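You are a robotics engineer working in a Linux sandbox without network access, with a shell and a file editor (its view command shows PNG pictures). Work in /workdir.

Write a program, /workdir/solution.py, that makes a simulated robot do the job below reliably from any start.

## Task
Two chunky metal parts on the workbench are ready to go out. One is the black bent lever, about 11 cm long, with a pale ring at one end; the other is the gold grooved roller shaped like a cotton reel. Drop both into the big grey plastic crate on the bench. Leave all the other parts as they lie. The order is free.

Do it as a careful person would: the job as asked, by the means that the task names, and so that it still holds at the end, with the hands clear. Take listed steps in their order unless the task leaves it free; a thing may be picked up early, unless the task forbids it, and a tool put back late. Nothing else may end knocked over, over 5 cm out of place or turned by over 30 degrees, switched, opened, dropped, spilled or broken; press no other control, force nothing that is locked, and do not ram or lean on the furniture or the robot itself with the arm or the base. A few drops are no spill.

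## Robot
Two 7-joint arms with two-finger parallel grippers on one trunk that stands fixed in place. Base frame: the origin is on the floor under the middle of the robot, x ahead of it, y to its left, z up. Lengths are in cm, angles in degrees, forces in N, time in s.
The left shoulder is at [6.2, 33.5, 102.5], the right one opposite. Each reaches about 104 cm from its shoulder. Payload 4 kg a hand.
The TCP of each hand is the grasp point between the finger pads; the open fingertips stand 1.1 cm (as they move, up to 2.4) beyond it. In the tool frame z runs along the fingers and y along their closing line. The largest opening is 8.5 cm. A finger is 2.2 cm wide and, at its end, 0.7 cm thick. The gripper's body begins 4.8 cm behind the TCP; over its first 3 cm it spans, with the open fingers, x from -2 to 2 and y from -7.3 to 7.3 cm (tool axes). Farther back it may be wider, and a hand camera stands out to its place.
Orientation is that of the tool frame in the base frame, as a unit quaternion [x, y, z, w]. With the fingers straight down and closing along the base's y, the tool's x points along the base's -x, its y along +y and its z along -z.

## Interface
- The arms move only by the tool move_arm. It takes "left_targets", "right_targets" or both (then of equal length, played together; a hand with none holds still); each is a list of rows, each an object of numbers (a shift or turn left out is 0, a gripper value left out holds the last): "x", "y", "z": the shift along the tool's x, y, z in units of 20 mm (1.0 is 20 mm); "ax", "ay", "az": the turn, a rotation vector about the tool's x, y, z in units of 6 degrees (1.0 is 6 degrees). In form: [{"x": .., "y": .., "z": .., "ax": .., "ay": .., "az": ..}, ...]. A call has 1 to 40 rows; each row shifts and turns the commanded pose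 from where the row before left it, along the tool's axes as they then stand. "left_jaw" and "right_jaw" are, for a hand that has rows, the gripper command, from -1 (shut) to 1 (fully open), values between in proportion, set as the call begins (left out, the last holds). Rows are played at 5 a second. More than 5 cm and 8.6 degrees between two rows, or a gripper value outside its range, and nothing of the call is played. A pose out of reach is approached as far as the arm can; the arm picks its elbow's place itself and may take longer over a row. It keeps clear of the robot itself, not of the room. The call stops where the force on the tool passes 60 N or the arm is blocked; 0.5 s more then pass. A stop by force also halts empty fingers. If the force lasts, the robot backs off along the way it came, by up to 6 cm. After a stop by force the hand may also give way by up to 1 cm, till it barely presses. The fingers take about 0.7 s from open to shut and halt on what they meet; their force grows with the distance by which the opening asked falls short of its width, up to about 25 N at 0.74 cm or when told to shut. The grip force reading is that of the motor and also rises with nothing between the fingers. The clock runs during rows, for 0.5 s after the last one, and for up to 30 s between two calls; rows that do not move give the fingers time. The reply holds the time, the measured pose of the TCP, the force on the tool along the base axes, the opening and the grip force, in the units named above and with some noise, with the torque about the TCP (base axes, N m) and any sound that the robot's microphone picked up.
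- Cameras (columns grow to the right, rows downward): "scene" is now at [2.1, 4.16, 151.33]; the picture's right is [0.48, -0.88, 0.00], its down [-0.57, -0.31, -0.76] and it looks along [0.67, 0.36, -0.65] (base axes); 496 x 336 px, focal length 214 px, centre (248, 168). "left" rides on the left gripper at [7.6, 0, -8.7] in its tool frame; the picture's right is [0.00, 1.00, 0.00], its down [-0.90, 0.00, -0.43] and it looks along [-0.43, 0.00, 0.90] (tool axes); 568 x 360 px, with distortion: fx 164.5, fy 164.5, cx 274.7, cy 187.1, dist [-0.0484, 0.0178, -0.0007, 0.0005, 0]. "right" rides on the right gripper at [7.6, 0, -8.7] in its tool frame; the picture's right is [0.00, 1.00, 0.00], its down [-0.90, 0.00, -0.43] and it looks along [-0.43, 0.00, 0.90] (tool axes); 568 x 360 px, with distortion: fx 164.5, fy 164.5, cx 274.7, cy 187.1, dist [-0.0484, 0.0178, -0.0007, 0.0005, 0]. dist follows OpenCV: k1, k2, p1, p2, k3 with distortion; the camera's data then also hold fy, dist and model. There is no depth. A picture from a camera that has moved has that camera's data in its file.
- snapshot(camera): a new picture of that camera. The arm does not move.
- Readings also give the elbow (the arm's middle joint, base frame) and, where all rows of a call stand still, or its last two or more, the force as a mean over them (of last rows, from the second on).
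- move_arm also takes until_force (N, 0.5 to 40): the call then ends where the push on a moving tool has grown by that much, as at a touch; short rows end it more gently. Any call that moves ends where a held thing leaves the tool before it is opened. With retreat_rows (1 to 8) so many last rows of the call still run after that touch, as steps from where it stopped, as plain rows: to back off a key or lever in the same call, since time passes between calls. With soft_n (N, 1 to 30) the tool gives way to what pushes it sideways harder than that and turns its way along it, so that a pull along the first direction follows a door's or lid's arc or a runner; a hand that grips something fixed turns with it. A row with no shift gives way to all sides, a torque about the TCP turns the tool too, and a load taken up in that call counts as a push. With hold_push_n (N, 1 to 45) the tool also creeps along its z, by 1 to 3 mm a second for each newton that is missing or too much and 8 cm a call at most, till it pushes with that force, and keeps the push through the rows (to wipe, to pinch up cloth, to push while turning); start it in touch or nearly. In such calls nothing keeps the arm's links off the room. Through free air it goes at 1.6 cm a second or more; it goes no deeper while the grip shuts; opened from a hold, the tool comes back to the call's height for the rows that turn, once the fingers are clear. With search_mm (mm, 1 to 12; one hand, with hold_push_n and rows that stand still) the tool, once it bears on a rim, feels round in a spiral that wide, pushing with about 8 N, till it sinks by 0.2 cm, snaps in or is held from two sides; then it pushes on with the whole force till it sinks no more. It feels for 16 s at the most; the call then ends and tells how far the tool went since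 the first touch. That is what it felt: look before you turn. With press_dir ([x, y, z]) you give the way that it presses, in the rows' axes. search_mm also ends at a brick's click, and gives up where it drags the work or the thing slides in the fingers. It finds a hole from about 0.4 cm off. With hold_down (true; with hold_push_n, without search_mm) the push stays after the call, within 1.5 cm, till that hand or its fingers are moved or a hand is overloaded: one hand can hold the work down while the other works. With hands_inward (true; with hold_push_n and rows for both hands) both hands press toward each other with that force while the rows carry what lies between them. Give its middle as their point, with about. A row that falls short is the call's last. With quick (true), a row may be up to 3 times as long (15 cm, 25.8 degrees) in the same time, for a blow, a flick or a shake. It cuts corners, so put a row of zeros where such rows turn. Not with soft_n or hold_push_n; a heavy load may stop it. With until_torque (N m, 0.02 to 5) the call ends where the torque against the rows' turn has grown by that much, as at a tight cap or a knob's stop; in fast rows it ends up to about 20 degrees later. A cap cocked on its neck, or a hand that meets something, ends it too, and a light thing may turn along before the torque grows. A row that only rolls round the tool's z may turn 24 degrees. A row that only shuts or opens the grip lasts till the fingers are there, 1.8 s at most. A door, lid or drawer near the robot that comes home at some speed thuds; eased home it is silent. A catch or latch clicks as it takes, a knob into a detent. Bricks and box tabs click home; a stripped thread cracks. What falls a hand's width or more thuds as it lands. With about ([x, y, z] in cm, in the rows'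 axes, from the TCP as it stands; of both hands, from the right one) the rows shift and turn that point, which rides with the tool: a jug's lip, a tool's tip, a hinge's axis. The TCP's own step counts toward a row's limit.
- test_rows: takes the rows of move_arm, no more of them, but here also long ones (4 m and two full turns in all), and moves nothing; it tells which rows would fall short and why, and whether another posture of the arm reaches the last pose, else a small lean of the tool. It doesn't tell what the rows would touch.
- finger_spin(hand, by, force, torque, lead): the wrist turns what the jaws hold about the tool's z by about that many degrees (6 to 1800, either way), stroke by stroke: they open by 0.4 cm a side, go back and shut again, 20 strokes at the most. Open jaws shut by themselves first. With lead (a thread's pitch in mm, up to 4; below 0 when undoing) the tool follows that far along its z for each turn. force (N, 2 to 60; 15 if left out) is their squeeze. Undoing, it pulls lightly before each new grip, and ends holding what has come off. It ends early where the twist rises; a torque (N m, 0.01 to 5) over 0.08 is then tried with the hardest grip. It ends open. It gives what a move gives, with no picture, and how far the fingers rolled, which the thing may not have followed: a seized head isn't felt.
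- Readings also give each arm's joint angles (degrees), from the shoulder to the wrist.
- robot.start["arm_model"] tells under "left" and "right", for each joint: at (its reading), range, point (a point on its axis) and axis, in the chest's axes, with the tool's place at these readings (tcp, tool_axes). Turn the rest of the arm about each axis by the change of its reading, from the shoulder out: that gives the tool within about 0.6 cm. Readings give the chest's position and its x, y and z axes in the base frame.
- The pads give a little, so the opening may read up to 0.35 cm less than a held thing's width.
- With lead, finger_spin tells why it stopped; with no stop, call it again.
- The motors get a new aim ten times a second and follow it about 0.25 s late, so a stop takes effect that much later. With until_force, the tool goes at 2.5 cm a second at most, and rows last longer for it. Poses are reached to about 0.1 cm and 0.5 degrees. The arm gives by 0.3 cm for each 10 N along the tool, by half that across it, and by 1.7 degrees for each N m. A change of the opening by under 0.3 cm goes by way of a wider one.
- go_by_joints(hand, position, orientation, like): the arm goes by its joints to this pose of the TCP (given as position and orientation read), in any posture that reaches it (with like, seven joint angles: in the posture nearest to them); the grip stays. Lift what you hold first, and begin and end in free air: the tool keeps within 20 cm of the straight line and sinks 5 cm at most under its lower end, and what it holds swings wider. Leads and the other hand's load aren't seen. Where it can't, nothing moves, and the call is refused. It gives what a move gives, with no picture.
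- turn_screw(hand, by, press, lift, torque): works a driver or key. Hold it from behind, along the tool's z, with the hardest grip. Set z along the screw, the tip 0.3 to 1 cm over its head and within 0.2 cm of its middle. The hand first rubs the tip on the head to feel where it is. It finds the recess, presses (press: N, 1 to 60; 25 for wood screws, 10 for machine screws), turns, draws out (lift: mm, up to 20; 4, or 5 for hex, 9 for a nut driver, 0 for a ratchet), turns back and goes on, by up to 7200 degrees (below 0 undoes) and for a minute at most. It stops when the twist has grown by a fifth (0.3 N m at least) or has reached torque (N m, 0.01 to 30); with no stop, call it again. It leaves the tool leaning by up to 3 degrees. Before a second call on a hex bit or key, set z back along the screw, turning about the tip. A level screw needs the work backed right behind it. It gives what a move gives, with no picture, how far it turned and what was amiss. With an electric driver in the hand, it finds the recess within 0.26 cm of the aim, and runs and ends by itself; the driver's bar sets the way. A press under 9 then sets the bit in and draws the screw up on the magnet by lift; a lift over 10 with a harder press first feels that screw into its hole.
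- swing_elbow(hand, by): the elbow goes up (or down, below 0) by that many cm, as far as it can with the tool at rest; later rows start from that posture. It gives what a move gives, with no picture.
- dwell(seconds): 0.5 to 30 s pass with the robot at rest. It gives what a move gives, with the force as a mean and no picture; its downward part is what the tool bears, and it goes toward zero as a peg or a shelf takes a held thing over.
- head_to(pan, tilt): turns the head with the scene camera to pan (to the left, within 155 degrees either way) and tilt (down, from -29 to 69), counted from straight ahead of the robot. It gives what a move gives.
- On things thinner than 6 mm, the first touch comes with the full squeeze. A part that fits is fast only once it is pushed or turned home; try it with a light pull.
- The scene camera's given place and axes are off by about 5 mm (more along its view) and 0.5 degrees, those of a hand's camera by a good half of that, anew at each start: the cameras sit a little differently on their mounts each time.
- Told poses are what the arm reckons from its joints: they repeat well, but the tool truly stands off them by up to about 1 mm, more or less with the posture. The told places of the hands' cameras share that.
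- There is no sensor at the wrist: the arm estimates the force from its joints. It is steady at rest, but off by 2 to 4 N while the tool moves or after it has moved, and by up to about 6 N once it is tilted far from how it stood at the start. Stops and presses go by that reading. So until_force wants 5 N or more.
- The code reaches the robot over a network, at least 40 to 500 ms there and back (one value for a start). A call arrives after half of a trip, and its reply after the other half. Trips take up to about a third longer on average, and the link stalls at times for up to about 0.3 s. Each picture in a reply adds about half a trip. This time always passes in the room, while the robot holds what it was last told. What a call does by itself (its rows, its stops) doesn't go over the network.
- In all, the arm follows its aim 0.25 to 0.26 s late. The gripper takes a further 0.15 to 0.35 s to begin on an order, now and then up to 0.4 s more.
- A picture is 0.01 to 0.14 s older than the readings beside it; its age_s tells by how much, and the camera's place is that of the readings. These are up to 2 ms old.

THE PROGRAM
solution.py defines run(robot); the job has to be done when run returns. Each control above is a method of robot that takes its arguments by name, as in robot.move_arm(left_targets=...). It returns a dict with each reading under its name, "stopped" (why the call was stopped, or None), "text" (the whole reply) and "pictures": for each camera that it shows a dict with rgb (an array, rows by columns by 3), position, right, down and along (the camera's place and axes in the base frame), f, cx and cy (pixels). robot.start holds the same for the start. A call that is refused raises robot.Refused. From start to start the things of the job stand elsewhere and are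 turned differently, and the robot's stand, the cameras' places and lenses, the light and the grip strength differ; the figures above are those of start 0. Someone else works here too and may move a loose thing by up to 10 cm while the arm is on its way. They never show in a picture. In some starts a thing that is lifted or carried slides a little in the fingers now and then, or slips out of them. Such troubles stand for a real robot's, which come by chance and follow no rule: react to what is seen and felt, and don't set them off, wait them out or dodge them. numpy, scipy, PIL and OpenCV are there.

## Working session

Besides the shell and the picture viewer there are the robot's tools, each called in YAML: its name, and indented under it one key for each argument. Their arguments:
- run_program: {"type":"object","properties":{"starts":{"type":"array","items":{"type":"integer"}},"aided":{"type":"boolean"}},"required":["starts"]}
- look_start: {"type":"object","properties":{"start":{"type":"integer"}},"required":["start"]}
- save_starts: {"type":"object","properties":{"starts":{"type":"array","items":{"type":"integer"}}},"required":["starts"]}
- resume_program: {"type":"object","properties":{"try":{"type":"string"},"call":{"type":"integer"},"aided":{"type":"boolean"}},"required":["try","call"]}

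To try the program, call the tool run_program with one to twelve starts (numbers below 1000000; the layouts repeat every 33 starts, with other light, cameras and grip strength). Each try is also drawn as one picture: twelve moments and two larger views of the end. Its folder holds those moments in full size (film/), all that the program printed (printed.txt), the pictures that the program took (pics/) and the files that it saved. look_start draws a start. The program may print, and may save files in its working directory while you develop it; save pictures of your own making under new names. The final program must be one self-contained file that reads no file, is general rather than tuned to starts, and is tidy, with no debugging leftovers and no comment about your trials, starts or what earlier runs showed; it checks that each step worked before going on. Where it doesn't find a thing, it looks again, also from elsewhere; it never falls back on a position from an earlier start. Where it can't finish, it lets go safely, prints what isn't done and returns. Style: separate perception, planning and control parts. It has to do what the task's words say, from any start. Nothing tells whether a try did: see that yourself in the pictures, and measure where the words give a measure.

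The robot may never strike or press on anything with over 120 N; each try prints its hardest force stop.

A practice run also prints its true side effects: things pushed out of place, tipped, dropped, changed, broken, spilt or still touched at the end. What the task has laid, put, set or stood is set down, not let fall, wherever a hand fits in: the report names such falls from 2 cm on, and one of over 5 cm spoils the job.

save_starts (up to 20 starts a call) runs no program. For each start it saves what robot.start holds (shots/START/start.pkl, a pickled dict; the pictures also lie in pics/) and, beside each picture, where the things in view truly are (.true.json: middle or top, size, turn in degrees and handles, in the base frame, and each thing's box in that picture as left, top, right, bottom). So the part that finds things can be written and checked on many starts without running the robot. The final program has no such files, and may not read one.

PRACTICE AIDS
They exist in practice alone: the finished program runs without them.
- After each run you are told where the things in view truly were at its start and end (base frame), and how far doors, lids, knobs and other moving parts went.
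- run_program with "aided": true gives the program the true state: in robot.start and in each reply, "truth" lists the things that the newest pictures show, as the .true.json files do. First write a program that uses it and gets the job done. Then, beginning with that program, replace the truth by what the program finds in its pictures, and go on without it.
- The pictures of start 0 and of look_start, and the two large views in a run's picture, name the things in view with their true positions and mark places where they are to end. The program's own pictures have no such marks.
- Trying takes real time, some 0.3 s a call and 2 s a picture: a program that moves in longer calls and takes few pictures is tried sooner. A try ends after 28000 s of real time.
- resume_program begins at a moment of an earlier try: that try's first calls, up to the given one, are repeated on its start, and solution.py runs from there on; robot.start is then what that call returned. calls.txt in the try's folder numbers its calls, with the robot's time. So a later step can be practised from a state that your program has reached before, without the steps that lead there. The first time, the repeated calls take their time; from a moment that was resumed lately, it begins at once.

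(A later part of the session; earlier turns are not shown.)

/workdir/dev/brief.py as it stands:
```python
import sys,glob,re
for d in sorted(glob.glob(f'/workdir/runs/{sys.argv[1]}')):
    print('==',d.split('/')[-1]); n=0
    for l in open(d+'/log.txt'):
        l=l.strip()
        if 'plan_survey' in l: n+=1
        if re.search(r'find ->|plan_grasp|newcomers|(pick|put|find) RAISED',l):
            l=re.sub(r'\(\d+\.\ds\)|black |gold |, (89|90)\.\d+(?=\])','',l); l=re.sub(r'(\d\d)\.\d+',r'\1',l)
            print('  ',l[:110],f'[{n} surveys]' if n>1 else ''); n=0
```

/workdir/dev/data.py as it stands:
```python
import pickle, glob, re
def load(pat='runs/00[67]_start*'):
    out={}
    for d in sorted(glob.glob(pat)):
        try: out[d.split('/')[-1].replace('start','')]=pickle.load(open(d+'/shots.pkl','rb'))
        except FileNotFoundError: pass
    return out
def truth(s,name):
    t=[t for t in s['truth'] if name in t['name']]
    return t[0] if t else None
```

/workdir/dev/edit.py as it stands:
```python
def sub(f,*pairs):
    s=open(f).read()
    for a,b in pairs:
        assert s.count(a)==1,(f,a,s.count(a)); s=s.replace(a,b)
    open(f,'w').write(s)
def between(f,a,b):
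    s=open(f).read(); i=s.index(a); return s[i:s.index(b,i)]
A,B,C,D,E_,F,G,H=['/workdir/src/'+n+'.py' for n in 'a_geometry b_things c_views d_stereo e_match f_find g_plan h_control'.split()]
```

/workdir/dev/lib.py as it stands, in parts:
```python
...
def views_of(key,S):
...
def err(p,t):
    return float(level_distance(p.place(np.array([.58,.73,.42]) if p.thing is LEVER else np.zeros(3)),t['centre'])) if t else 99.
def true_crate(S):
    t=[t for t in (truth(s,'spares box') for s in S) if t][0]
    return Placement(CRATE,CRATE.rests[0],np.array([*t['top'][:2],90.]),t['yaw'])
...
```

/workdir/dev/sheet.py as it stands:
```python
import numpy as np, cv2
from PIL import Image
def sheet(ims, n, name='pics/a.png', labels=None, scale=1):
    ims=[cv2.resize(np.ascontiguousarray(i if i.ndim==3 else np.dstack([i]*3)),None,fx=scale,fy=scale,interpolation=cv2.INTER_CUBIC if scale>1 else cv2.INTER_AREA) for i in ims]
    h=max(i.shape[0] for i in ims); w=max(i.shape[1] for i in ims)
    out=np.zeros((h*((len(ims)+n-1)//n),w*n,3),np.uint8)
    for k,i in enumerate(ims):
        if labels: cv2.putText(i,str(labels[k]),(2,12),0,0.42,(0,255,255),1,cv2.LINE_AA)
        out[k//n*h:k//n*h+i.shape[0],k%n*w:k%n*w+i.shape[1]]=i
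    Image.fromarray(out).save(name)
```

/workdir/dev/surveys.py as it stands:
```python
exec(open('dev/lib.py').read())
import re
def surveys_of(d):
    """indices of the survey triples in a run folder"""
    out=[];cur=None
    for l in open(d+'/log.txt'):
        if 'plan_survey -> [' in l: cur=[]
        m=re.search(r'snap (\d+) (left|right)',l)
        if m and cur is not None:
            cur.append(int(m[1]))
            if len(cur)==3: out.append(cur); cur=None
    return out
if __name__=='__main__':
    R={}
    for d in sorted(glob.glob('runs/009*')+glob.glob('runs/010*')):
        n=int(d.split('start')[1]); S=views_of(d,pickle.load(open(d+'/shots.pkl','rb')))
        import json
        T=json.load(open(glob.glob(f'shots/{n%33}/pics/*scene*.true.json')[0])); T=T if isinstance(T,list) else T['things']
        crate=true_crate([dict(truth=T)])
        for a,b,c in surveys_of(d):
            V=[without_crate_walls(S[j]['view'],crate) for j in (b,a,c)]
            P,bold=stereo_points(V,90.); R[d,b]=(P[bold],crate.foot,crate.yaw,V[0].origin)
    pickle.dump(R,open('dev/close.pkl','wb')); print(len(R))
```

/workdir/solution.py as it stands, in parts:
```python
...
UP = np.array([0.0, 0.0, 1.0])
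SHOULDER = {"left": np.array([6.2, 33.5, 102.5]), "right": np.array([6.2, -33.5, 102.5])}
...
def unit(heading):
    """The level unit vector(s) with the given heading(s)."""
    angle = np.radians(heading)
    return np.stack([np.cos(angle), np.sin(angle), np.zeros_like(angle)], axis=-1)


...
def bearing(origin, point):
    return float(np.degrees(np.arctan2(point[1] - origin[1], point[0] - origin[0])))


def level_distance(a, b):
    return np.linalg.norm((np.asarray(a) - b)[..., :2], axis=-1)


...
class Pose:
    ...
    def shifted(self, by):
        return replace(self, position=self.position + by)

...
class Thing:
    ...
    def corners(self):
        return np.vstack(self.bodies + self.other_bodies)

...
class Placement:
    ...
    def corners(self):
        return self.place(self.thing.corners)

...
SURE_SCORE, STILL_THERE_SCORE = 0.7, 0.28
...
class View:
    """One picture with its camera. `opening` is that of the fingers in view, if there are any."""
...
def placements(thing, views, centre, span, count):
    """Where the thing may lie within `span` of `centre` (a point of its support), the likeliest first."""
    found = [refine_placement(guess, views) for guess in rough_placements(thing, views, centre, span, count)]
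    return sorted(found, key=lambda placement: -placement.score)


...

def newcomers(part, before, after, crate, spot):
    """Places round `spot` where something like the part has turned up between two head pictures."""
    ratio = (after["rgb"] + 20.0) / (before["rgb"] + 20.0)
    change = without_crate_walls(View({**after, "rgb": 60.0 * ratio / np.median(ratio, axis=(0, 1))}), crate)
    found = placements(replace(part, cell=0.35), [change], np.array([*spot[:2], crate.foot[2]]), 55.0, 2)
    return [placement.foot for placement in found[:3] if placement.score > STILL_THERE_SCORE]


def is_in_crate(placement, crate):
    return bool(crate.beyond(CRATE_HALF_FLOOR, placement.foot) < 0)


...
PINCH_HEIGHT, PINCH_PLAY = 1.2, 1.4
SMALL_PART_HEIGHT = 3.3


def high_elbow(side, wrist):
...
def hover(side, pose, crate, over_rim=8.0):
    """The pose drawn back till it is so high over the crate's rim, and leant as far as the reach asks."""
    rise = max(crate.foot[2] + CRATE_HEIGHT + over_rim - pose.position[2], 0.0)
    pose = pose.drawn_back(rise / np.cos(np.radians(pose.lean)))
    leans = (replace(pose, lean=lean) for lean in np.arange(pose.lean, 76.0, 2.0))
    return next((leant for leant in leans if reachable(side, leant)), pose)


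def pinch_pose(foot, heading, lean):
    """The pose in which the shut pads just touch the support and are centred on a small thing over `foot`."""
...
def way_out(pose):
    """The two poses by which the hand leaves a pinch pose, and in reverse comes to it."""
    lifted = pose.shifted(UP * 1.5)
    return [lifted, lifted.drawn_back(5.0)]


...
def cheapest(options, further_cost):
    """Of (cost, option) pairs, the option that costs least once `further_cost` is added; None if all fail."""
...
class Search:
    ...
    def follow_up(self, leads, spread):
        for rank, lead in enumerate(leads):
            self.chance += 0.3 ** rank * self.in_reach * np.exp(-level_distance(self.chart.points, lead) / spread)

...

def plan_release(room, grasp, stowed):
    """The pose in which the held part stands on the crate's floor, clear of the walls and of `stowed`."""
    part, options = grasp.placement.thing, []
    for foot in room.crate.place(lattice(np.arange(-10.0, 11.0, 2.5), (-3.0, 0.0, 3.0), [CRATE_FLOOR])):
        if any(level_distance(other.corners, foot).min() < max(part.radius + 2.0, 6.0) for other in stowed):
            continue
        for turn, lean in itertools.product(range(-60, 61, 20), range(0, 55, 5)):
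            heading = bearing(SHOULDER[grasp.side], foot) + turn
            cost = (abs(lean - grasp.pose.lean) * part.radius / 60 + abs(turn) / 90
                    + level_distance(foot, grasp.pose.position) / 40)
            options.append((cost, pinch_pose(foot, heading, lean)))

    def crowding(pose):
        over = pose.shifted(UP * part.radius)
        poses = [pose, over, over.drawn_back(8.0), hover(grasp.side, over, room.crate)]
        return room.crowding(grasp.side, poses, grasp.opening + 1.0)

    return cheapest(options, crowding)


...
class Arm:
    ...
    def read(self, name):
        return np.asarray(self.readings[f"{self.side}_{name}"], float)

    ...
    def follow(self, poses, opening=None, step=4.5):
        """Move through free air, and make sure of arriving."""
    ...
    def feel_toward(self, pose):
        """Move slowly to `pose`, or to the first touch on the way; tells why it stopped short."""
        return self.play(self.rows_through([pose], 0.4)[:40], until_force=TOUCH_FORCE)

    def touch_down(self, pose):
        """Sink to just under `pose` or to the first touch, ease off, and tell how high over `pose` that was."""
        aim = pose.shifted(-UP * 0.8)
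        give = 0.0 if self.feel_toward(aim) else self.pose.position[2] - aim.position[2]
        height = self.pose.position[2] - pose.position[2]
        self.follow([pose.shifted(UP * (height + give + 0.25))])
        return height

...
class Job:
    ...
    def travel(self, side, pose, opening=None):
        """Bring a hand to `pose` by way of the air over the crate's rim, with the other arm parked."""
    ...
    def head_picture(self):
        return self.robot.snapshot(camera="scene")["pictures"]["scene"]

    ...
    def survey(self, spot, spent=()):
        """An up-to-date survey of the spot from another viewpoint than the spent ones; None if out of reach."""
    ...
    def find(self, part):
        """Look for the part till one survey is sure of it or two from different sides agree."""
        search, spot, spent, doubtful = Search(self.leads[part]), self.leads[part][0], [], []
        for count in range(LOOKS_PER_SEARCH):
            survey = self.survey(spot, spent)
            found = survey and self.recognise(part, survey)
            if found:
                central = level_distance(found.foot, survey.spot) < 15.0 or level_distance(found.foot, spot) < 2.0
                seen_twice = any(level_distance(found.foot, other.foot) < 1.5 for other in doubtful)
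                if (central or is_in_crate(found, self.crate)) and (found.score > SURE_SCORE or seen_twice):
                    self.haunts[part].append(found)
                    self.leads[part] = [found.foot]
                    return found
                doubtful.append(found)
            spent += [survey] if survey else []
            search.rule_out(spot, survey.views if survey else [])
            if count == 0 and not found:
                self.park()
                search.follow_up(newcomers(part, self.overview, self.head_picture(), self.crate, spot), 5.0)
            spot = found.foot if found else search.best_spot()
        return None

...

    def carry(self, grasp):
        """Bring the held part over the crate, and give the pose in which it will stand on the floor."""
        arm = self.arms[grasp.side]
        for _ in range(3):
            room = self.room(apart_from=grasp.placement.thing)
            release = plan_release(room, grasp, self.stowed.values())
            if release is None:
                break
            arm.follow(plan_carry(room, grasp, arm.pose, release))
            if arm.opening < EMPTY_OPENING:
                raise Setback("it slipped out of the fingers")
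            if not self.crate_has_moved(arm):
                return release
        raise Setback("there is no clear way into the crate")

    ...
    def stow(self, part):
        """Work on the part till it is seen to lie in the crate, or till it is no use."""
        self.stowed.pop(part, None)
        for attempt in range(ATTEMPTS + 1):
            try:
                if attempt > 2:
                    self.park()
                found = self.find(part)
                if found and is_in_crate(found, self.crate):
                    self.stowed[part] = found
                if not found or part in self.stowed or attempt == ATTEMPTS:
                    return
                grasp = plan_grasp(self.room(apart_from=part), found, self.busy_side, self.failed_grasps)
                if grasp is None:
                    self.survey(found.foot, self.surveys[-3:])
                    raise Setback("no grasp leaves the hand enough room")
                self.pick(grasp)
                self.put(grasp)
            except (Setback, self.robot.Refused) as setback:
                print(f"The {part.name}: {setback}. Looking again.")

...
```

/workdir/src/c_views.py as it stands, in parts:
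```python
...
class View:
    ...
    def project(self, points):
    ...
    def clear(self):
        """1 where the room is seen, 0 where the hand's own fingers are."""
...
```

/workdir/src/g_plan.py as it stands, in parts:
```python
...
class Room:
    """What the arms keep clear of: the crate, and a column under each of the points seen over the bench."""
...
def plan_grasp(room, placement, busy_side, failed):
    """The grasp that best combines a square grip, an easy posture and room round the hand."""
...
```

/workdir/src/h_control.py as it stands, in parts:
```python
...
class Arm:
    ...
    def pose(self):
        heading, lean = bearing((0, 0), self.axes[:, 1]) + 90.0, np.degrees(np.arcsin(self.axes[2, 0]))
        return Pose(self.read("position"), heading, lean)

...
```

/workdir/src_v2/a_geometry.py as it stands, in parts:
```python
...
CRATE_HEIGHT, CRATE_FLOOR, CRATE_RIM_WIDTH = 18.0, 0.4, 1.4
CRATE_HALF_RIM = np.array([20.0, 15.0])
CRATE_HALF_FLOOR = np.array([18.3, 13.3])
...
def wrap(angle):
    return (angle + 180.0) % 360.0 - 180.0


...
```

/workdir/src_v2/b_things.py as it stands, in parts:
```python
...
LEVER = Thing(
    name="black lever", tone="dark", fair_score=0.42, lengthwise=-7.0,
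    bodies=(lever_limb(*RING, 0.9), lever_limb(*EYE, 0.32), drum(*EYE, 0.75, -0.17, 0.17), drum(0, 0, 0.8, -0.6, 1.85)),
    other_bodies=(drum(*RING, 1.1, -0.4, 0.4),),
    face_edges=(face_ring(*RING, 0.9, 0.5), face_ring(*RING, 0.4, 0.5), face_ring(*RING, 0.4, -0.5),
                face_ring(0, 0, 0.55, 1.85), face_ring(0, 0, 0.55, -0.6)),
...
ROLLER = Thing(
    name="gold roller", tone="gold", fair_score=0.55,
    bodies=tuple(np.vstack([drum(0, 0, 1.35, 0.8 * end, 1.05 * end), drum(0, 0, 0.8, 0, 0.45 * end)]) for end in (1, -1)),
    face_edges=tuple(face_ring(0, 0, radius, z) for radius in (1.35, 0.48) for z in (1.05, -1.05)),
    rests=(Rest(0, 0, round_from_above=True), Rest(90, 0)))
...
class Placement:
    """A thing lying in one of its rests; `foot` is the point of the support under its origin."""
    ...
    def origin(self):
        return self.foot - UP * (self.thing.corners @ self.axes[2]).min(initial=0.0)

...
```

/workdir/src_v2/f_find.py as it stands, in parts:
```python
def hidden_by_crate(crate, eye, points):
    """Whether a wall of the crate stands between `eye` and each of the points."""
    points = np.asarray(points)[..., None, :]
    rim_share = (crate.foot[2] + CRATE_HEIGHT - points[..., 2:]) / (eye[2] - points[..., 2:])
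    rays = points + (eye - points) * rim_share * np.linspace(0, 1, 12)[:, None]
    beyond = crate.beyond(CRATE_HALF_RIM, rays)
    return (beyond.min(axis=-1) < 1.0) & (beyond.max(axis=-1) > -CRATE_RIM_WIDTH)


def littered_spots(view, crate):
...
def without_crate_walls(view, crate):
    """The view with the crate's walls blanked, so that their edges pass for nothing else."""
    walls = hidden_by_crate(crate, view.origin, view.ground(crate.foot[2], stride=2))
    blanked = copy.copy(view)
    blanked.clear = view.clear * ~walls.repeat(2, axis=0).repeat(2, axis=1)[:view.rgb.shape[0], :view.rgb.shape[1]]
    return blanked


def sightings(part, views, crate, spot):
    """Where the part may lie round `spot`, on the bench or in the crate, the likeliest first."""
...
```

run_program:
  starts: [0,1,3,5,7,8,13]
  aided: true

```text
start 0: the program ran to its end; ended at 460 s after 281 calls; force stops 0; side effects: none; picture: runs/014_start0/film.png
truly, at the start (base frame, cm): bell crank lever middle [77.1, -2.1, 91.1], turned -90.0 degrees; spares box top [54.0, 29.0, 90.4], turned -90.0 degrees; grooved roller middle [63.7, -8.7, 91.0], turned 125.0 degrees; grey tote middle [54.0, 29.0, 99.0], turned -90.0 degrees
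truly, at the end (base frame, cm): bell crank lever middle [54.5, 26.0, 91.5], turned 143.0 degrees; spares box top [54.0, 29.0, 90.4], turned -90.0 degrees; vice tommy bar middle [34.0, 75.0, 94.0], slid to 0.0 (shut -6.6, open 4.6); vice screw middle [34.3, 76.0, 94.0], turned to 0.0 degrees (shut -2700.0, open 4140.0); vice jaw middle [41.9, 76.0, 95.3], slid to 0.0 (shut -3.0, open 4.6); steel mounting plate middle [50.0, 56.0, 90.4], turned -90.0 degrees
truly, parts that move: vice tommy bar slides from -66 (shut) to 46 (open) mm: 0 at the start, 0 to 0 on the way, 0 at the end; vice screw turns from -2700 (shut) to 4140 (open) degrees: 0 at the start, 0 to 0 on the way, 0 at the end; vice jaw slides from -30 (shut) to 46 (open) mm: 0 at the start, 0 to 0 on the way, 0 at the end; press ram slides from 0 (shut) to 68 (open) mm: -0 at the start, -0 to -0 on the way, -0 at the end; press lever turns from 0 (shut) to 150 (open) degrees: -0 at the start, -0 to -0 on the way, -0 at the end; blue coil spring end slides from 0 (shut) to 34 (open) mm: -0 at the start, -0 to -0 on the way, -0 at the end; gold coil spring end slides from 0 (shut) to 39 (open) mm: -0 at the start, -0 to -0 on the way, -0 at the end; silver coil spring end slides from 0 (shut) to 36 (open) mm: -0 at the start, -0 to -0 on the way, -0 at the end
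The black lever: stopped in row 1 (right hand): the held thing left the tool; the commanded pose is now the measured one. Looking again.
The black lever: stopped in row 7 (right hand): the held thing left the tool; the commanded pose is now the measured one. Looking again.
The gold roller: test drop. Looking again.
The black lever is in the crate.
Not done: the gold roller was not seen in the crate.

start 1: the program ran to its end; ended at 245 s after 145 calls; force stops 0; side effects: none; picture: runs/014_start1/film.png
truly, at the start (base frame, cm): bell crank lever middle [77.1, -7.1, 91.1], turned -90.0 degrees; spares box top [54.0, 24.0, 90.4], turned -90.0 degrees; grooved roller middle [94.9, -22.4, 91.0], turned 105.0 degrees; grey tote middle [54.0, 24.0, 99.0], turned -90.0 degrees
truly, at the end (base frame, cm): bell crank lever middle [56.8, 22.1, 91.5], turned 139.0 degrees; grooved roller middle [56.8, 31.3, 91.4], turned -63.0 degrees; vice tommy bar middle [34.0, 70.0, 94.0], slid to 0.0 (shut -6.6, open 4.6); vice screw middle [34.3, 71.0, 94.0], turned to 0.0 degrees (shut -2700.0, open 4140.0); vice jaw middle [41.9, 71.0, 95.3], slid to 0.0 (shut -3.0, open 4.6); steel mounting plate middle [50.0, 51.0, 90.4], turned -90.0 degrees
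truly, parts that move: vice tommy bar slides from -66 (shut) to 46 (open) mm: 0 at the start, 0 to 0 on the way, 0 at the end; vice screw turns from -2700 (shut) to 4140 (open) degrees: 0 at the start, 0 to 0 on the way, 0 at the end; vice jaw slides from -30 (shut) to 46 (open) mm: 0 at the start, 0 to 0 on the way, 0 at the end; press ram slides from 0 (shut) to 68 (open) mm: -0 at the start, -0 to -0 on the way, -0 at the end; press lever turns from 0 (shut) to 150 (open) degrees: -0 at the start, -0 to -0 on the way, -0 at the end; blue coil spring end slides from 0 (shut) to 34 (open) mm: -0 at the start, -0 to -0 on the way, -0 at the end; gold coil spring end slides from 0 (shut) to 39 (open) mm: -0 at the start, -0 to -0 on the way, -0 at the end; silver coil spring end slides from 0 (shut) to 36 (open) mm: -0 at the start, -0 to -0 on the way, -0 at the end
The black lever: test drop. Looking again.
The gold roller: test drop. Looking again.
The black lever is in the crate.
The gold roller is in the crate.

start 3: the program ran to its end; ended at 499 s after 271 calls; force stops 0; side effects: none; picture: runs/014_start3/film.png
truly, at the start (base frame, cm): bell crank lever middle [72.1, -7.1, 91.1], turned -90.0 degrees; spares box top [49.0, 24.0, 90.4], turned -90.0 degrees; grooved roller middle [85.1, 6.2, 91.0], turned 27.0 degrees; grey tote middle [49.0, 24.0, 99.0], turned -90.0 degrees
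truly, at the end (base frame, cm): bell crank lever middle [57.1, 3.6, 91.1], turned -89.0 degrees; spares box top [49.0, 24.0, 90.4], turned -90.0 degrees; grooved roller middle [50.6, 23.2, 91.8], turned 171.0 degrees; vice jaw middle [36.9, 71.0, 95.3], slid to 0.0 (shut -3.0, open 4.6); vice tommy bar middle [29.0, 70.0, 94.0], slid to 0.0 (shut -6.6, open 4.6); vice screw middle [29.3, 71.0, 94.0], turned to 0.0 degrees (shut -2700.0, open 4140.0); steel mounting plate middle [45.0, 51.0, 90.4], turned -90.0 degrees
truly, parts that move: vice jaw slides from -30 (shut) to 46 (open) mm: 0 at the start, 0 to 0 on the way, 0 at the end; vice tommy bar slides from -66 (shut) to 46 (open) mm: 0 at the start, 0 to 0 on the way, 0 at the end; vice screw turns from -2700 (shut) to 4140 (open) degrees: 0 at the start, 0 to 0 on the way, 0 at the end; press ram slides from 0 (shut) to 68 (open) mm: -0 at the start, -0 to -0 on the way, -0 at the end; press lever turns from 0 (shut) to 150 (open) degrees: -0 at the start, -0 to -0 on the way, -0 at the end; blue coil spring end slides from 0 (shut) to 34 (open) mm: -0 at the start, -0 to -0 on the way, -0 at the end; gold coil spring end slides from 0 (shut) to 39 (open) mm: -0 at the start, -0 to -0 on the way, -0 at the end; degreaser spray bottle trigger turns from 0 (shut) to 20 (open) degrees: -0 at the start, -0 to -0 on the way, -0 at the end
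The black lever: test drop. Looking again.
The gold roller: test drop. Looking again.
Not done: the black lever was not seen in the crate.
The gold roller is in the crate.

start 5: the program ran to its end; ended at 302 s after 175 calls; force stops 0; side effects: none; picture: runs/014_start5/film.png
truly, at the start (base frame, cm): bell crank lever middle [77.1, 2.9, 91.1], turned -90.0 degrees; spares box top [54.0, 34.0, 90.4], turned -90.0 degrees; grooved roller middle [93.0, -6.4, 91.0], turned 14.0 degrees; grey tote middle [54.0, 34.0, 99.0], turned -90.0 degrees; blue coil spring end middle [74.0, -32.5, 95.1], slid to -0.0 (shut 0.0, open 3.4); blue coil spring middle [74.0, -32.5, 91.7], turned -90.0 degrees
truly, at the end (base frame, cm): bell crank lever middle [57.2, 29.4, 91.5], turned -55.0 degrees; grooved roller middle [56.9, 38.8, 91.4], turned 12.0 degrees; vice tommy bar middle [34.0, 80.0, 94.0], slid to 0.0 (shut -6.6, open 4.6); vice screw middle [34.3, 81.0, 94.0], turned to 0.0 degrees (shut -2700.0, open 4140.0); vice jaw middle [41.9, 81.0, 95.3], slid to 0.0 (shut -3.0, open 4.6); steel mounting plate middle [50.0, 61.0, 90.4], turned -90.0 degrees
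truly, parts that move: blue coil spring end slides from 0 (shut) to 34 (open) mm: -0 at the start, -0 to -0 on the way, -0 at the end; vice tommy bar slides from -66 (shut) to 46 (open) mm: 0 at the start, 0 to 0 on the way, 0 at the end; vice screw turns from -2700 (shut) to 4140 (open) degrees: 0 at the start, 0 to 0 on the way, 0 at the end; vice jaw slides from -30 (shut) to 46 (open) mm: 0 at the start, 0 to 0 on the way, 0 at the end; tester power button slides from 0 (shut) to 3 (open) mm: -0 at the start, -0 to -0 on the way, -0 at the end; press ram slides from 0 (shut) to 68 (open) mm: -0 at the start, -0 to -0 on the way, -0 at the end; press lever turns from 0 (shut) to 150 (open) degrees: -0 at the start, -0 to -0 on the way, -0 at the end; gold coil spring end slides from 0 (shut) to 39 (open) mm: -0 at the start, -0 to -0 on the way, -0 at the end
The black lever: test drop. Looking again.
The gold roller: test drop. Looking again.
The gold roller: it is no longer where it was. Looking again.
The black lever is in the crate.
The gold roller is in the crate.

start 7: the program ran to its end; ended at 622 s after 345 calls; force stops 0; side effects: none; picture: runs/014_start7/film.png
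truly, at the start (base frame, cm): bell crank lever middle [77.1, 2.9, 91.1], turned -90.0 degrees; spares box top [54.0, 34.0, 90.4], turned -90.0 degrees; grooved roller middle [72.3, 9.8, 91.0], turned -80.0 degrees; grey tote middle [54.0, 34.0, 99.0], turned -90.0 degrees; blue coil spring end middle [74.0, -32.5, 95.1], slid to -0.0 (shut 0.0, open 3.4); blue coil spring middle [74.0, -32.5, 91.7], turned -90.0 degrees
truly, at the end (base frame, cm): bell crank lever middle [57.0, 29.5, 91.5], turned -61.0 degrees; grooved roller middle [53.9, 36.3, 91.4], turned 140.0 degrees; vice tommy bar middle [34.0, 80.0, 94.0], slid to 0.0 (shut -6.6, open 4.6); vice screw middle [34.3, 81.0, 94.0], turned to 0.0 degrees (shut -2700.0, open 4140.0); vice jaw middle [41.9, 81.0, 95.3], slid to 0.0 (shut -3.0, open 4.6); steel mounting plate middle [50.0, 61.0, 90.4], turned -90.0 degrees
truly, parts that move: blue coil spring end slides from 0 (shut) to 34 (open) mm: -0 at the start, -0 to -0 on the way, -0 at the end; vice tommy bar slides from -66 (shut) to 46 (open) mm: 0 at the start, 0 to 0 on the way, 0 at the end; vice screw turns from -2700 (shut) to 4140 (open) degrees: 0 at the start, 0 to 0 on the way, 0 at the end; vice jaw slides from -30 (shut) to 46 (open) mm: 0 at the start, 0 to 0 on the way, 0 at the end; press ram slides from 0 (shut) to 68 (open) mm: -0 at the start, -0 to -0 on the way, -0 at the end; press lever turns from 0 (shut) to 150 (open) degrees: -0 at the start, -0 to -0 on the way, -0 at the end; gold coil spring end slides from 0 (shut) to 39 (open) mm: -0 at the start, -0 to -0 on the way, -0 at the end; silver coil spring end slides from 0 (shut) to 36 (open) mm: -0 at the start, -0 to -0 on the way, -0 at the end
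The black lever: it slid in the fingers. Looking again.
The black lever: it is no longer where it was. Looking again.
The black lever: the fingers met something on the way down. Looking again.
The black lever: it slid in the fingers. Looking again.
The black lever: it slid in the fingers. Looking again.
The black lever: test drop. Looking again.
The gold roller: test drop. Looking again.
The black lever is in the crate.
The gold roller is in the crate.

start 8: the program ran to its end; ended at 347 s after 218 calls; force stops 0; side effects: none; picture: runs/014_start8/film.png
truly, at the start (base frame, cm): bell crank lever middle [53.0, -63.1, 91.1], turned -135.0 degrees; spares box top [58.7, -24.7, 90.4], turned -135.0 degrees; grooved roller middle [53.2, -88.9, 91.0], turned -5.0 degrees
truly, at the end (base frame, cm): bell crank lever middle [57.9, -41.7, 92.1], turned -2.0 degrees; spares box top [58.7, -24.7, 90.4], turned -135.0 degrees; grooved roller middle [59.8, -27.4, 91.4], turned 32.0 degrees; ribbed rubber bush middle [40.3, -68.5, 90.8], turned -135.0 degrees; ribbed rubber bush middle [41.8, -66.8, 90.8], turned -88.0 degrees; ribbed rubber bush middle [43.7, -65.0, 90.8], turned -115.0 degrees; blue coil spring end middle [25.8, -85.9, 95.1], slid to -0.0 (shut 0.0, open 3.4); 22 mm lock nut middle [46.0, -63.0, 90.5], turned -57.0 degrees; brown flanged bush middle [45.0, -71.0, 90.4], turned -65.0 degrees; nylon end cap middle [47.4, -67.9, 90.6], turned -135.0 degrees; spacer ring middle [47.8, -61.6, 90.3], turned -133.0 degrees; black flanged bush middle [46.2, -69.8, 90.4], turned -135.0 degrees; 10 mm nylon spacer middle [49.0, -66.1, 90.5], turned -135.0 degrees; cable clamp pin middle [43.9, -76.6, 90.6], turned -133.0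 degrees; big ball stud middle [46.1, -74.3, 90.7], turned -132.0 degrees; small ball stud middle [45.5, -75.4, 90.5], turned -123.0 degrees
truly, parts that move: blue coil spring end slides from 0 (shut) to 34 (open) mm: -0 at the start, -0 to -0 on the way, -0 at the end; gold coil spring end slides from 0 (shut) to 39 (open) mm: -0 at the start, -0 to -0 on the way, -0 at the end; gauge lifting lever turns from 0 (shut) to 42 (open) degrees: -0 at the start, -0 to -0 on the way, -0 at the end; gauge power button slides from 0 (shut) to 3 (open) mm: -0 at the start, -0 to -0 on the way, -0 at the end; tester platen slides from 0 (shut) to 56 (open) mm: 0 at the start, 0 to 0 on the way, 0 at the end; silver coil spring end slides from 0 (shut) to 36 (open) mm: -0 at the start, -0 to -0 on the way, -0 at the end; tester hand wheel turns from 0 (shut) to 1008 (open) degrees: 0 at the start, 0 to 0 on the way, 0 at the end; press lever turns from 0 (shut) to 150 (open) degrees: -0 at the start, -0 to -0 on the way, -0 at the end
The black lever: test drop. Looking again.
The black lever: the fingers met something on the way down. Looking again.
The black lever: it is no longer where it was. Looking again.
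The black lever: stopped in row 16 (right hand): the held thing left the tool; the commanded pose is now the measured one. Looking again.
The gold roller: test drop. Looking again.
The black lever is in the crate.
The gold roller is in the crate.

start 13: the program ran to its end; ended at 225 s after 146 calls; force stops 0; side effects: slide pad was pushed out of place; picture: runs/014_start13/film.png
truly, at the start (base frame, cm): bell crank lever middle [77.1, 2.9, 91.1], turned -90.0 degrees; spares box top [54.0, 34.0, 90.4], turned -90.0 degrees; grooved roller middle [91.0, -3.9, 91.0], turned -22.0 degrees; grey tote middle [54.0, 34.0, 99.0], turned -90.0 degrees
truly, at the end (base frame, cm): bell crank lever middle [57.2, 37.5, 91.5], turned -17.0 degrees; grooved roller middle [58.0, 26.6, 91.8], turned 9.0 degrees; vice tommy bar middle [34.0, 80.0, 94.0], slid to 0.0 (shut -6.6, open 4.6); vice screw middle [34.3, 81.0, 94.0], turned to 0.0 degrees (shut -2700.0, open 4140.0); vice jaw middle [41.9, 81.0, 95.3], slid to 0.0 (shut -3.0, open 4.6); steel mounting plate middle [50.0, 61.0, 90.4], turned -90.0 degrees
truly, parts that move: vice tommy bar slides from -66 (shut) to 46 (open) mm: 0 at the start, 0 to 0 on the way, 0 at the end; vice screw turns from -2700 (shut) to 4140 (open) degrees: 0 at the start, 0 to 0 on the way, 0 at the end; vice jaw slides from -30 (shut) to 46 (open) mm: 0 at the start, 0 to 0 on the way, 0 at the end; press lever turns from 0 (shut) to 150 (open) degrees: -0 at the start, -0 to -0 on the way, -0 at the end; press ram slides from 0 (shut) to 68 (open) mm: -0 at the start, -0 to -0 on the way, -0 at the end; blue coil spring end slides from 0 (shut) to 34 (open) mm: -0 at the start, -0 to -0 on the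 way, -0 at the end; silver coil spring end slides from 0 (shut) to 36 (open) mm: -0 at the start, -0 to -0 on the way, -0 at the end; gold coil spring end slides from 0 (shut) to 39 (open) mm: -0 at the start, -0 to -0 on the way, -0 at the end
The black lever: test drop. Looking again.
The gold roller: test drop. Looking again.
The black lever is in the crate.
The gold roller is in the crate.
```

```bash
cd /workdir; cat src/*.py dev/wrap.py > solution.py; python dev/brief.py '014_start[0378]' | cut -c1-100; cat > dev/t_truth.py <<'E'
exec(open('dev/lib.py').read())
S=pickle.load(open(f'runs/{sys.argv[1]}/shots.pkl','rb')); last=None; out=[]
for i,s in enumerate(S):
    t=truth(s,sys.argv[2])
    if t:
        c=np.round(t['centre'],0).tolist()
        out.append(f'{i}:{c}' if c!=last else str(i)); last=c
print(' '.join(out))
E
python dev/t_truth.py 014_start0 grooved; python dev/t_truth.py 014_start3 crank; python dev/t_truth.py 014_start7 grooved;  python dev/t_truth.py 014_start8 crank; python dev/t_truth.py 014_start13 "slide pad"
```

```text
== 014_start0
   61 find -> <lever [76, -2.99] yaw 1 r-15 s0.86>  
   61 plan_grasp -> <right <[76, -2.8, 92] h-6 l18> w2.61>  
   84 put RAISED stopped in row 1 (right hand): the held thing left the tool; the commanded pose is 
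   92 find -> <lever [70, -3.23] yaw 341 r-15 s0.86>  
   92 plan_grasp -> <right <[69, -2.6, 92] h-25 l12> w2.52>  
   116 put RAISED stopped in row 7 (right hand): the held thing left the tool; the commanded pose is
   125 find -> <lever [64, -2.24] yaw 27 r-134 s0.81>  
   125 plan_grasp -> <right <[64, -2.0, 92] h32 l9> w3.02>  
   184 find -> <lever [54, 25] yaw 54 r-134 s0.79>  
   198 find -> <roller [63, -8.64] yaw 0 r0 s0.88>  
   198 plan_grasp -> <right <[63, -8.7, 92] h20 l9> w2.69>  
   221 put RAISED test drop 
   241 newcomers -> [[63, -8.62], [79, -1.67], [77, -1.64]]  
   324 find -> None  [7 surveys]
   335 newcomers -> [[63, -8.62], [79, -1.74], [77, -1.7]]  
   434 find -> None  [7 surveys]
   445 find -> <lever [54, 25] yaw 54 r-134 s0.80>  
== 014_start3
   68 find -> <lever [71, -7.75] yaw 1 r-15 s0.89>  
   68 plan_grasp -> <right <[71, -7.5, 92] h-6 l21> w2.61>  
   96 put RAISED test drop 
   116 newcomers -> [[76, -7.98], [99, 19], [108, 14]]  
   220 find -> None  [7 surveys]
   234 find -> <roller [85, 6.61] yaw 0 r0 s0.88>  
   234 plan_grasp -> <right <[84, 6.2, 92] h30 l36> w2.70>  
   261 put RAISED test drop 
   282 newcomers -> [[97, -14], [97, -14], [72, -8.28]]  
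   295 find -> <roller [95, -14] yaw 116 r90 s0.85>  
   295 plan_grasp -> <right <[94, -14, 92] h-4 l42> w3.39>  
   339 find -> <roller [50, 23] yaw 349 r90 s0.92>  
   339 find -> <roller [50, 23] yaw 349 r90 s0.92>  
   361 newcomers -> [[50, 23], [50, 24], [50, 23]]  
   488 find -> None  [7 surveys]
== 014_start7
   64 find -> <lever [76, 2.13] yaw 1 r-15 s0.87>  
   64 plan_grasp -> <right <[75, 2.3, 92] h-6 l24> w2.61>  
   95 pick RAISED it slid in the fingers 
   170 find -> <lever [73, -0.46] yaw 190 r-15 s0.44>  [5 surveys]
   170 plan_grasp -> <left <[72, -0.6, 92] h3 l15> w2.61>  
   180 pick RAISED it is no longer where it was 
   206 find -> <lever [73, -0.35] yaw 347 r100 s0.76>  [2 surveys]
   206 plan_grasp -> <left <[73, -0.9, 92] h-11 l15> w2.69>  
   226 pick RAISED the fingers met something on the way down 
   259 newcomers -> [[71, -0.04], [70, 0.42], [71, -0.09]]  
   300 find -> <lever [73, -0.4] yaw 348 r100 s0.73>  [3 surveys]
   300 plan_grasp -> <left <[73, -1.1, 92] h9 l24> w2.90>  
   322 pick RAISED it slid in the fingers 
   357 find -> <lever [70, -0.18] yaw 343 r-15 s0.63>  [2 surveys]
   357 plan_grasp -> <right <[70, 0.1, 92] h-24 l15> w2.61>  
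   376 pick RAISED it slid in the fingers 
   397 find -> <lever [66, 1.97] yaw 4 r-15 s0.89>  
   397 plan_grasp -> <right <[66, 2.1, 92] h-2 l9> w2.61>  
   425 put RAISED test drop 
   445 find -> <lever [52, 2.8] yaw 1 r-15 s0.86>  
   445 plan_grasp -> <right <[51, 3.0, 92] h-6 l9> w2.61>  
   507 find -> <lever [56, 28] yaw 29 r-15 s0.91>  
   519 find -> <roller [72, 9.93] yaw 0 r0 s0.90>  
   519 plan_grasp -> <right <[71, 9.2, 92] h60 l30> w2.70>  
   545 put RAISED test drop 
   567 find -> <roller [61, -19] yaw 0 r0 s0.84>  [2 surveys]
   567 plan_grasp -> <right <[61, -19, 92] h10 l9> w2.69>  
   605 find -> <roller [53, 36] yaw 0 r0 s0.86>  
   605 find -> <roller [53, 36] yaw 0 r0 s0.86>  
   605 find -> <lever [56, 28] yaw 30 r-15 s0.93>  
== 014_start8
   61 find -> <lever [52, -63] yaw 316 r-15 s0.90>  
   61 plan_grasp -> <right <[52, -62, 92] h-51 l15> w2.61>  
   82 put RAISED test drop 
   105 find -> <lever [49, -61] yaw 249 r-15 s0.42>  [2 surveys]
   105 plan_grasp -> <right <[50, -60, 92] h53 l9> w2.56>  
   124 pick RAISED the fingers met something on the way down 
   145 find -> <lever [49, -61] yaw 250 r-15 s0.44>  [2 surveys]
   145 plan_grasp -> <right <[49, -61, 92] h-116 l9> w2.61>  
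   157 pick RAISED it is no longer where it was 
   183 find -> <lever [49, -61] yaw 251 r-15 s0.43>  [2 surveys]
   183 plan_grasp -> <right <[49, -61, 92] h-116 l9> w2.61>  
   206 put RAISED stopped in row 16 (right hand): the held thing left the tool; the commanded pose i
   223 find -> <lever [58, -41] yaw 221 r100 s0.97>  
   243 find -> <roller [53, -88] yaw 0 r0 s0.93>  
   243 plan_grasp -> <right <[53, -88, 92] h-80 l42> w2.69>  
   269 put RAISED test drop 
   278 find -> <roller [49, -48] yaw 0 r0 s0.91>  
   278 plan_grasp -> <right <[48, -49, 92] h40 l48> w2.69>  
   320 find -> <roller [59, -27] yaw 0 r0 s0.91>  
   320 find -> <roller [59, -27] yaw 0 r0 s0.91>  
   332 find -> <lever [58, -41] yaw 34 r-134 s0.77>  
0:[64.0, -9.0, 91.0] 1 2 3 4 5 6 7 8 9 10 11 12 13 14 15 16 17 18 19 20 21 22 23 24 25 26 27 28 29 30 31 32 33 34 35 36 37:[15.0, -7.0, 6.0] 38 39 40 41 42 43 44 45 46 47 48 49 50 51 52 53 54 55 56 57 58 59 60 61 62 63 64 65 66 67 68
0:[72.0, -7.0, 91.0] 1 2 3 4 5 6 7 8 9 10 11 12 13 14 15 16 17 18:[57.0, 4.0, 91.0] 19 20 21 22 23 24 25 26 27 28 29 30 31 32 33 34 35 36 37 38 39 40 41 42 43 44 45 46 47 48 49 50 51 52 53 54 55 56 57 58 59 60 61 62 63 64 65 66 67 68 69 70 71 72 73 74 75 76 77 78 79 80 81 82 83 84 85
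0:[72.0, 10.0, 91.0] 1 2 3 4 5 6 7 8 9 10 11 12 13 14 15 16 17 18 19 20 21 22 23 24 25 26 27 28 29 30 31 32 33 34 35 36 37 38 39 40 41 42 43 44 45 46 47 48 49 50 51 52 53 54 55 56 57 58 59 60 61 62 63 64 65 66 67 68 69 70 71 72 73 74 75 76 77 78 79 80 81 82 83:[61.0, -20.0, 91.0] 84 85 86 87 88 89 90 91:[51.0, 26.0, 111.0] 92:[54.0, 36.0, 91.0] 93 94
0:[53.0, -63.0, 91.0] 1 2 3 4 5 6 7 8 9 10 11 12 13 14 15 16 17 18:[49.0, -62.0, 92.0] 19 20 21 22 23 24 25 26 27 28 29 30 31 32 33 34 35 36 37 38 39 40:[58.0, -42.0, 92.0] 41 42 43 44 45 46 47 48 49 50 51 52 53 54 55 56 57 58 59
16:[80.0, -2.0, 90.0] 17 18 19 20 21 22 27 28 29 30 32:[75.0, 3.0, 90.0] 34 35 36 38 39 40
```

```bash
cd /workdir; cat > /tmp/e4.py <<'E'
exec(open('dev/edit.py').read())
sub(F,('''    rays = points + (eye - points) * rim_share * np.linspace(0, 1, 12)[:, None]
    beyond = crate.beyond(CRATE_HALF_RIM, rays)
    return (beyond.min(axis=-1) < 1.0) & (beyond.max(axis=-1) > -CRATE_RIM_WIDTH)
''','''    rays = points + (eye - points) * rim_share * np.linspace(0, 1, 12)[:, None]
    beyond = crate.beyond(CRATE_HALF_RIM, rays)
    outer_face = np.linspace(0.5 + CRATE_HALF_FLOOR[0] - CRATE_HALF_RIM[0], 1.0, 12)
    return (beyond < outer_face).any(axis=-1) & (beyond > -CRATE_RIM_WIDTH).any(axis=-1)
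'''))
E
python /tmp/e4.py; cat > dev/t_wall.py <<'E'
exec(open('dev/surveys.py').read().split("if __name__")[0])
d='runs/014_start3'; S=views_of(d,pickle.load(open(d+'/shots.pkl','rb'))); crate=true_crate(S); ims=[];lab=[]
for a,b,c in surveys_of(d)[1:9]:
    V=[without_crate_walls(S[j]['view'],crate) for j in (b,a,c)]
    t=truth(S[b],'crank'); f=sightings(LEVER,V,crate,np.array([57,-3,90.]))
    q=V[0].project(np.array(t['centre'])); im=cv2.getRectSubPix(np.uint8(V[0].rgb*(0.6+0.4*V[0].clear[...,None])),(110,80),tuple(map(float,q.clip(0,[567,359]))))
    ims.append(im); lab.append(f'{V[0].origin.round()[:2]} '+(f's{f[0].score:.2f} e{err(f[0],t):.1f}' if f else 'none'))
sheet(ims,4,labels=lab,scale=2)
room=Room(crate,np.empty((0,3)))
for part,rest,yaws in((LEVER,LEVER.rests[0],(0,30,60,90,120,150)),(ROLLER,ROLLER.rests[0],(0,))):
  for y in (4,2,0,-2,-4):
    out=[]
    for yaw in yaws:
        p=Placement(part,rest,np.array([55,y,90.]),yaw)
        if crate.beyond(CRATE_HALF_FLOOR,p.corners).min()<-1: out.append('x'); continue
        g=plan_grasp(room,p,'right',[]); out.append(f'h{wrap(g.pose.heading):.0f}l{g.pose.lean}w{g.width:.1f}' if g else 'None')
    print(part.name,y,out)
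E
python dev/t_wall.py
```

```text
black lever 4 ['None', 'x', 'x', 'x', 'x', 'h93l54w5.2']
black lever 2 ['None', 'h53l51w4.6', 'x', 'x', 'h93l51w2.7', 'h93l51w5.2']
black lever 0 ['h23l54w3.0', 'h53l51w3.6', 'h53l51w2.5', 'h83l48w2.6', 'h93l48w3.4', 'h103l42w5.6']
black lever -2 ['h23l42w3.6', 'h33l42w2.7', 'h53l45w2.6', 'h83l39w2.6', 'h103l39w3.0', 'h-47l0w2.6']
black lever -4 ['h13l27w3.0', 'h23l24w2.6', 'h53l33w2.6', 'h83l30w2.6', 'h-67l0w2.5', 'h-47l0w2.6']
gold roller 4 ['None']
gold roller 2 ['h90l51w2.7']
gold roller 0 ['h90l48w2.7']
gold roller -2 ['h90l39w2.7']
gold roller -4 ['h20l21w2.7']
```

View /workdir/pics/a.png

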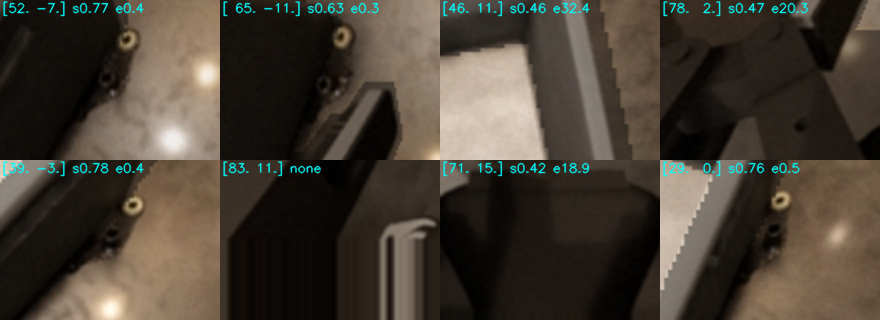

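```bash
cd /workdir; cat > /tmp/e5.py <<'E'
exec(open('dev/edit.py').read())
sub(F,(between(F,'def newcomers(','def is_in_crate('),'''def newcomers(part, before, after, crate, spot, known):
    """Places round `spot`, apart from the known placements, where something like the part has turned up
    between two head pictures."""
    ratio = (after["rgb"] + 20.0) / (before["rgb"] + 20.0)
    change = without_crate_walls(View({**after, "rgb": 60.0 * ratio / np.median(ratio, axis=(0, 1))}), crate)
    found = placements(replace(part, cell=0.35), [change], np.array([*spot[:2], crate.foot[2]]), 55.0, 5)
    return [new.foot for new in found if new.score > STILL_THERE_SCORE
            and all(level_distance(old.corners, new.foot).min() > 2.0 for old in known)][:3]


'''))
sub(G,('''def plan_release(''','''def plan_drag(room, placement):
    """An arm and two poses between which its shut fingertips draw a hemmed-in part into the open."""
    middle = placement.corners[level_distance(placement.corners, placement.foot) < 1.5]
    top = middle[middle[:, 2] > middle[:, 2].max() - 0.5].mean(axis=0)
    options = []
    for side, turn in itertools.product(SHOULDER, range(-90, 91, 10)):
        heading = bearing(SHOULDER[side], top) + turn
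        pull = -DRAG_LENGTH * unit(heading)
        space = min(room.tall.query(top + pull)[0], room.small.query(top + pull)[0] + 2.0, 10.0)
        for lean in range(0, 73, 6):
            start = pinch_pose(top, heading, lean)
            options.append((10.0 - space + abs(turn) / 90 + lean / 45, (side, start, start.shifted(pull))))

    def crowding(option):
        side, start, end = option
        return room.crowding(side, [start, end, *way_out(start), hover(side, way_out(start)[1], room.crate)], 0.0)

    return cheapest(options, crowding)


def plan_release('''),
('''SMALL_PART_HEIGHT = 3.3
''','''SMALL_PART_HEIGHT = 3.3
DRAG_LENGTH = 6.0
'''))
sub(H,('''                search.follow_up(newcomers(part, self.overview, self.head_picture(), self.crate, spot), 5.0)
''','''                known = sum(self.haunts.values(), [])
                search.follow_up(newcomers(part, self.overview, self.head_picture(), self.crate, spot, known), 5.0)
'''),
('''    def carry(self, grasp):''','''    def drag_clear(self, placement):
        """Press lightly on a part that cannot be grasped where it lies, and draw it into the open."""
        plan = plan_drag(self.room(apart_from=placement.thing), placement)
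        if plan is not None:
            side, start, end = plan
            self.surveys[-1].up_to_date = False
            arm = self.travel(side, way_out(start)[1], 0.0)
            arm.feel_toward(way_out(start)[0])
            pressing = UP * (arm.touch_down(start) - 0.4)
            arm.follow([start.shifted(pressing), end.shifted(pressing), *way_out(end)], step=0.6)

    def carry(self, grasp):'''),
('''                    self.survey(found.foot, self.surveys[-3:])
''','''                    self.drag_clear(found)
                    self.survey(found.foot, self.surveys[-3:])
'''))
E
python /tmp/e5.py; cat src/*.py dev/wrap.py > solution.py; python -c "import solution"; grep -nE "9[4-9]\.[0-9]|10[0-2]\.[0-9]" runs/014_start3/calls.txt | cut -c1-80 | head
```

```text
53:53 94.2 s move_arm
54:54 96.3 s move_arm
55:55 97.8 s move_arm
56:56 100.2 s move_arm
57:57 101.6 s move_arm
58:58 101.9 s snapshot
108:108 198.0 s move_arm
163:163 294.2 s snapshot
164:164 295.6 s move_arm
165:165 295.9 s snapshot
```

resume_program:
  try: "014_start3"
  call: 57
  aided: true

```text
start 3: the program ran to its end; ended at 489 s after 218 calls; force stops 0; side effects: none; picture: runs/015_start3/film.png
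truly, at the start (base frame, cm): bell crank lever middle [72.1, -7.1, 91.1], turned -90.0 degrees; spares box top [49.0, 24.0, 90.4], turned -90.0 degrees; grooved roller middle [85.1, 6.2, 91.0], turned 27.0 degrees; grey tote middle [49.0, 24.0, 99.0], turned -90.0 degrees
truly, at the end (base frame, cm): bell crank lever middle [57.1, 3.6, 91.1], turned -89.0 degrees; grooved roller middle [51.8, 23.4, 91.4], turned 40.0 degrees; vice jaw middle [36.9, 71.0, 95.3], slid to 0.0 (shut -3.0, open 4.6); vice tommy bar middle [29.0, 70.0, 94.0], slid to 0.0 (shut -6.6, open 4.6); vice screw middle [29.3, 71.0, 94.0], turned to 0.0 degrees (shut -2700.0, open 4140.0); steel mounting plate middle [45.0, 51.0, 90.4], turned -90.0 degrees
truly, parts that move: vice jaw slides from -30 (shut) to 46 (open) mm: 0 at the start, 0 to 0 on the way, 0 at the end; vice tommy bar slides from -66 (shut) to 46 (open) mm: 0 at the start, 0 to 0 on the way, 0 at the end; vice screw turns from -2700 (shut) to 4140 (open) degrees: 0 at the start, 0 to 0 on the way, 0 at the end; press ram slides from 0 (shut) to 68 (open) mm: -0 at the start, -0 to -0 on the way, -0 at the end; press lever turns from 0 (shut) to 150 (open) degrees: -0 at the start, -0 to -0 on the way, -0 at the end; blue coil spring end slides from 0 (shut) to 34 (open) mm: -0 at the start, -0 to -0 on the way, -0 at the end; gold coil spring end slides from 0 (shut) to 39 (open) mm: -0 at the start, -0 to -0 on the way, -0 at the end; tester platen slides from 0 (shut) to 56 (open) mm: 0 at the start, 0 to 0 on the way, 0 at the end
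Not done: the black lever was not seen in the crate.
The gold roller is in the crate.
```

```bash
cd /workdir; grep -E "sightings|find ->|plan_survey|newcomers" runs/015_start3/log.txt | sed -E 's/black lever |, (89|90)\.[0-9]+\]|\([0-9.]+s\)//g' | sed -E 's/(plan_survey -> \[[a-z]+, \[)<[^>]*>, (<[^>]*>).*/\1\2/' | cut -c1-120 | head -19
```

```text
 146.2 plan_survey -> [right, [<[59.5, -19.6, 110.8] h15 l28>
 157.6 sightings -> [<[78.71, -21.43 yaw 7 r74 s0.44>, <[57.56, 2.82 yaw 153 r-168 s0.44>] 
 157.6 sightings -> [<gold roller [85.4, 6.49 yaw 0 r0 s0.89>, <gold roller [85.4, 6.49 yaw 0 r0 s0.88>] 
 171.2 newcomers -> [[106.84, -48.04, [121.71, -33.28, [105.35, 23.85] 
 171.2 plan_survey -> [right, [<[77.3, -44.0, 110.8] h-8 l28>
 183.7 sightings -> [<[115.76, -42.55 yaw 367 r100 s0.53>, <[115.09, -42.6 yaw 0 r74 s0.45>, <[104.75, -31.24 yaw 177 r-
 183.7 plan_survey -> [left, [<[31.7, 65.7, 110.8] h18 l28>
 203.8 sightings -> [<[40.86, 44.55 yaw 92 r100 s0.52>, <[68.67, 77.02 yaw 5 r-15 s0.51>, <[59.11, 77.12 yaw 169 r-168 s
 203.8 plan_survey -> [left, [<[50.9, -7.9, 110.8] h-43 l28>
 222.7 sightings -> [<[56.66, 2.66 yaw 1 r-15 s0.68>, <[79.2, -21.02 yaw 2 r100 s0.48>] 
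 222.7 plan_survey -> [left, [<[40.3, 31.4, 116.8] h-39 l28>
 238.4 sightings -> [<[62.91, 25.11 yaw 89 r-15 s0.52>, <[36.02, 34.91 yaw 94 r74 s0.51>, <[36.06, 23.86 yaw 95 r74 s0.5
 238.4 plan_survey -> [left, [<[26.1, 45.7, 110.8] h-47 l28>
 253.7 sightings -> [<[40.54, 44.32 yaw 2 r-134 s0.44>, <[38.4, 63.92 yaw 96 r74 s0.43>] 
 253.7 plan_survey -> [right, [<[84.3, -2.4, 110.5] h22 l40>
 278.4 sightings -> [<[94.99, -27.26 yaw 91 r-134 s0.45>, <[96.98, 4.09 yaw 95 r74 s0.43>] 
 278.4 plan_survey -> [right, [<[80.4, -28.3, 110.8] h4 l28>
 292.6 sightings -> [<[94.88, -23.85 yaw 243 r-168 s0.44>, <[95.01, -25.36 yaw 280 r74 s0.42>] 
 292.6 find -> None 
```

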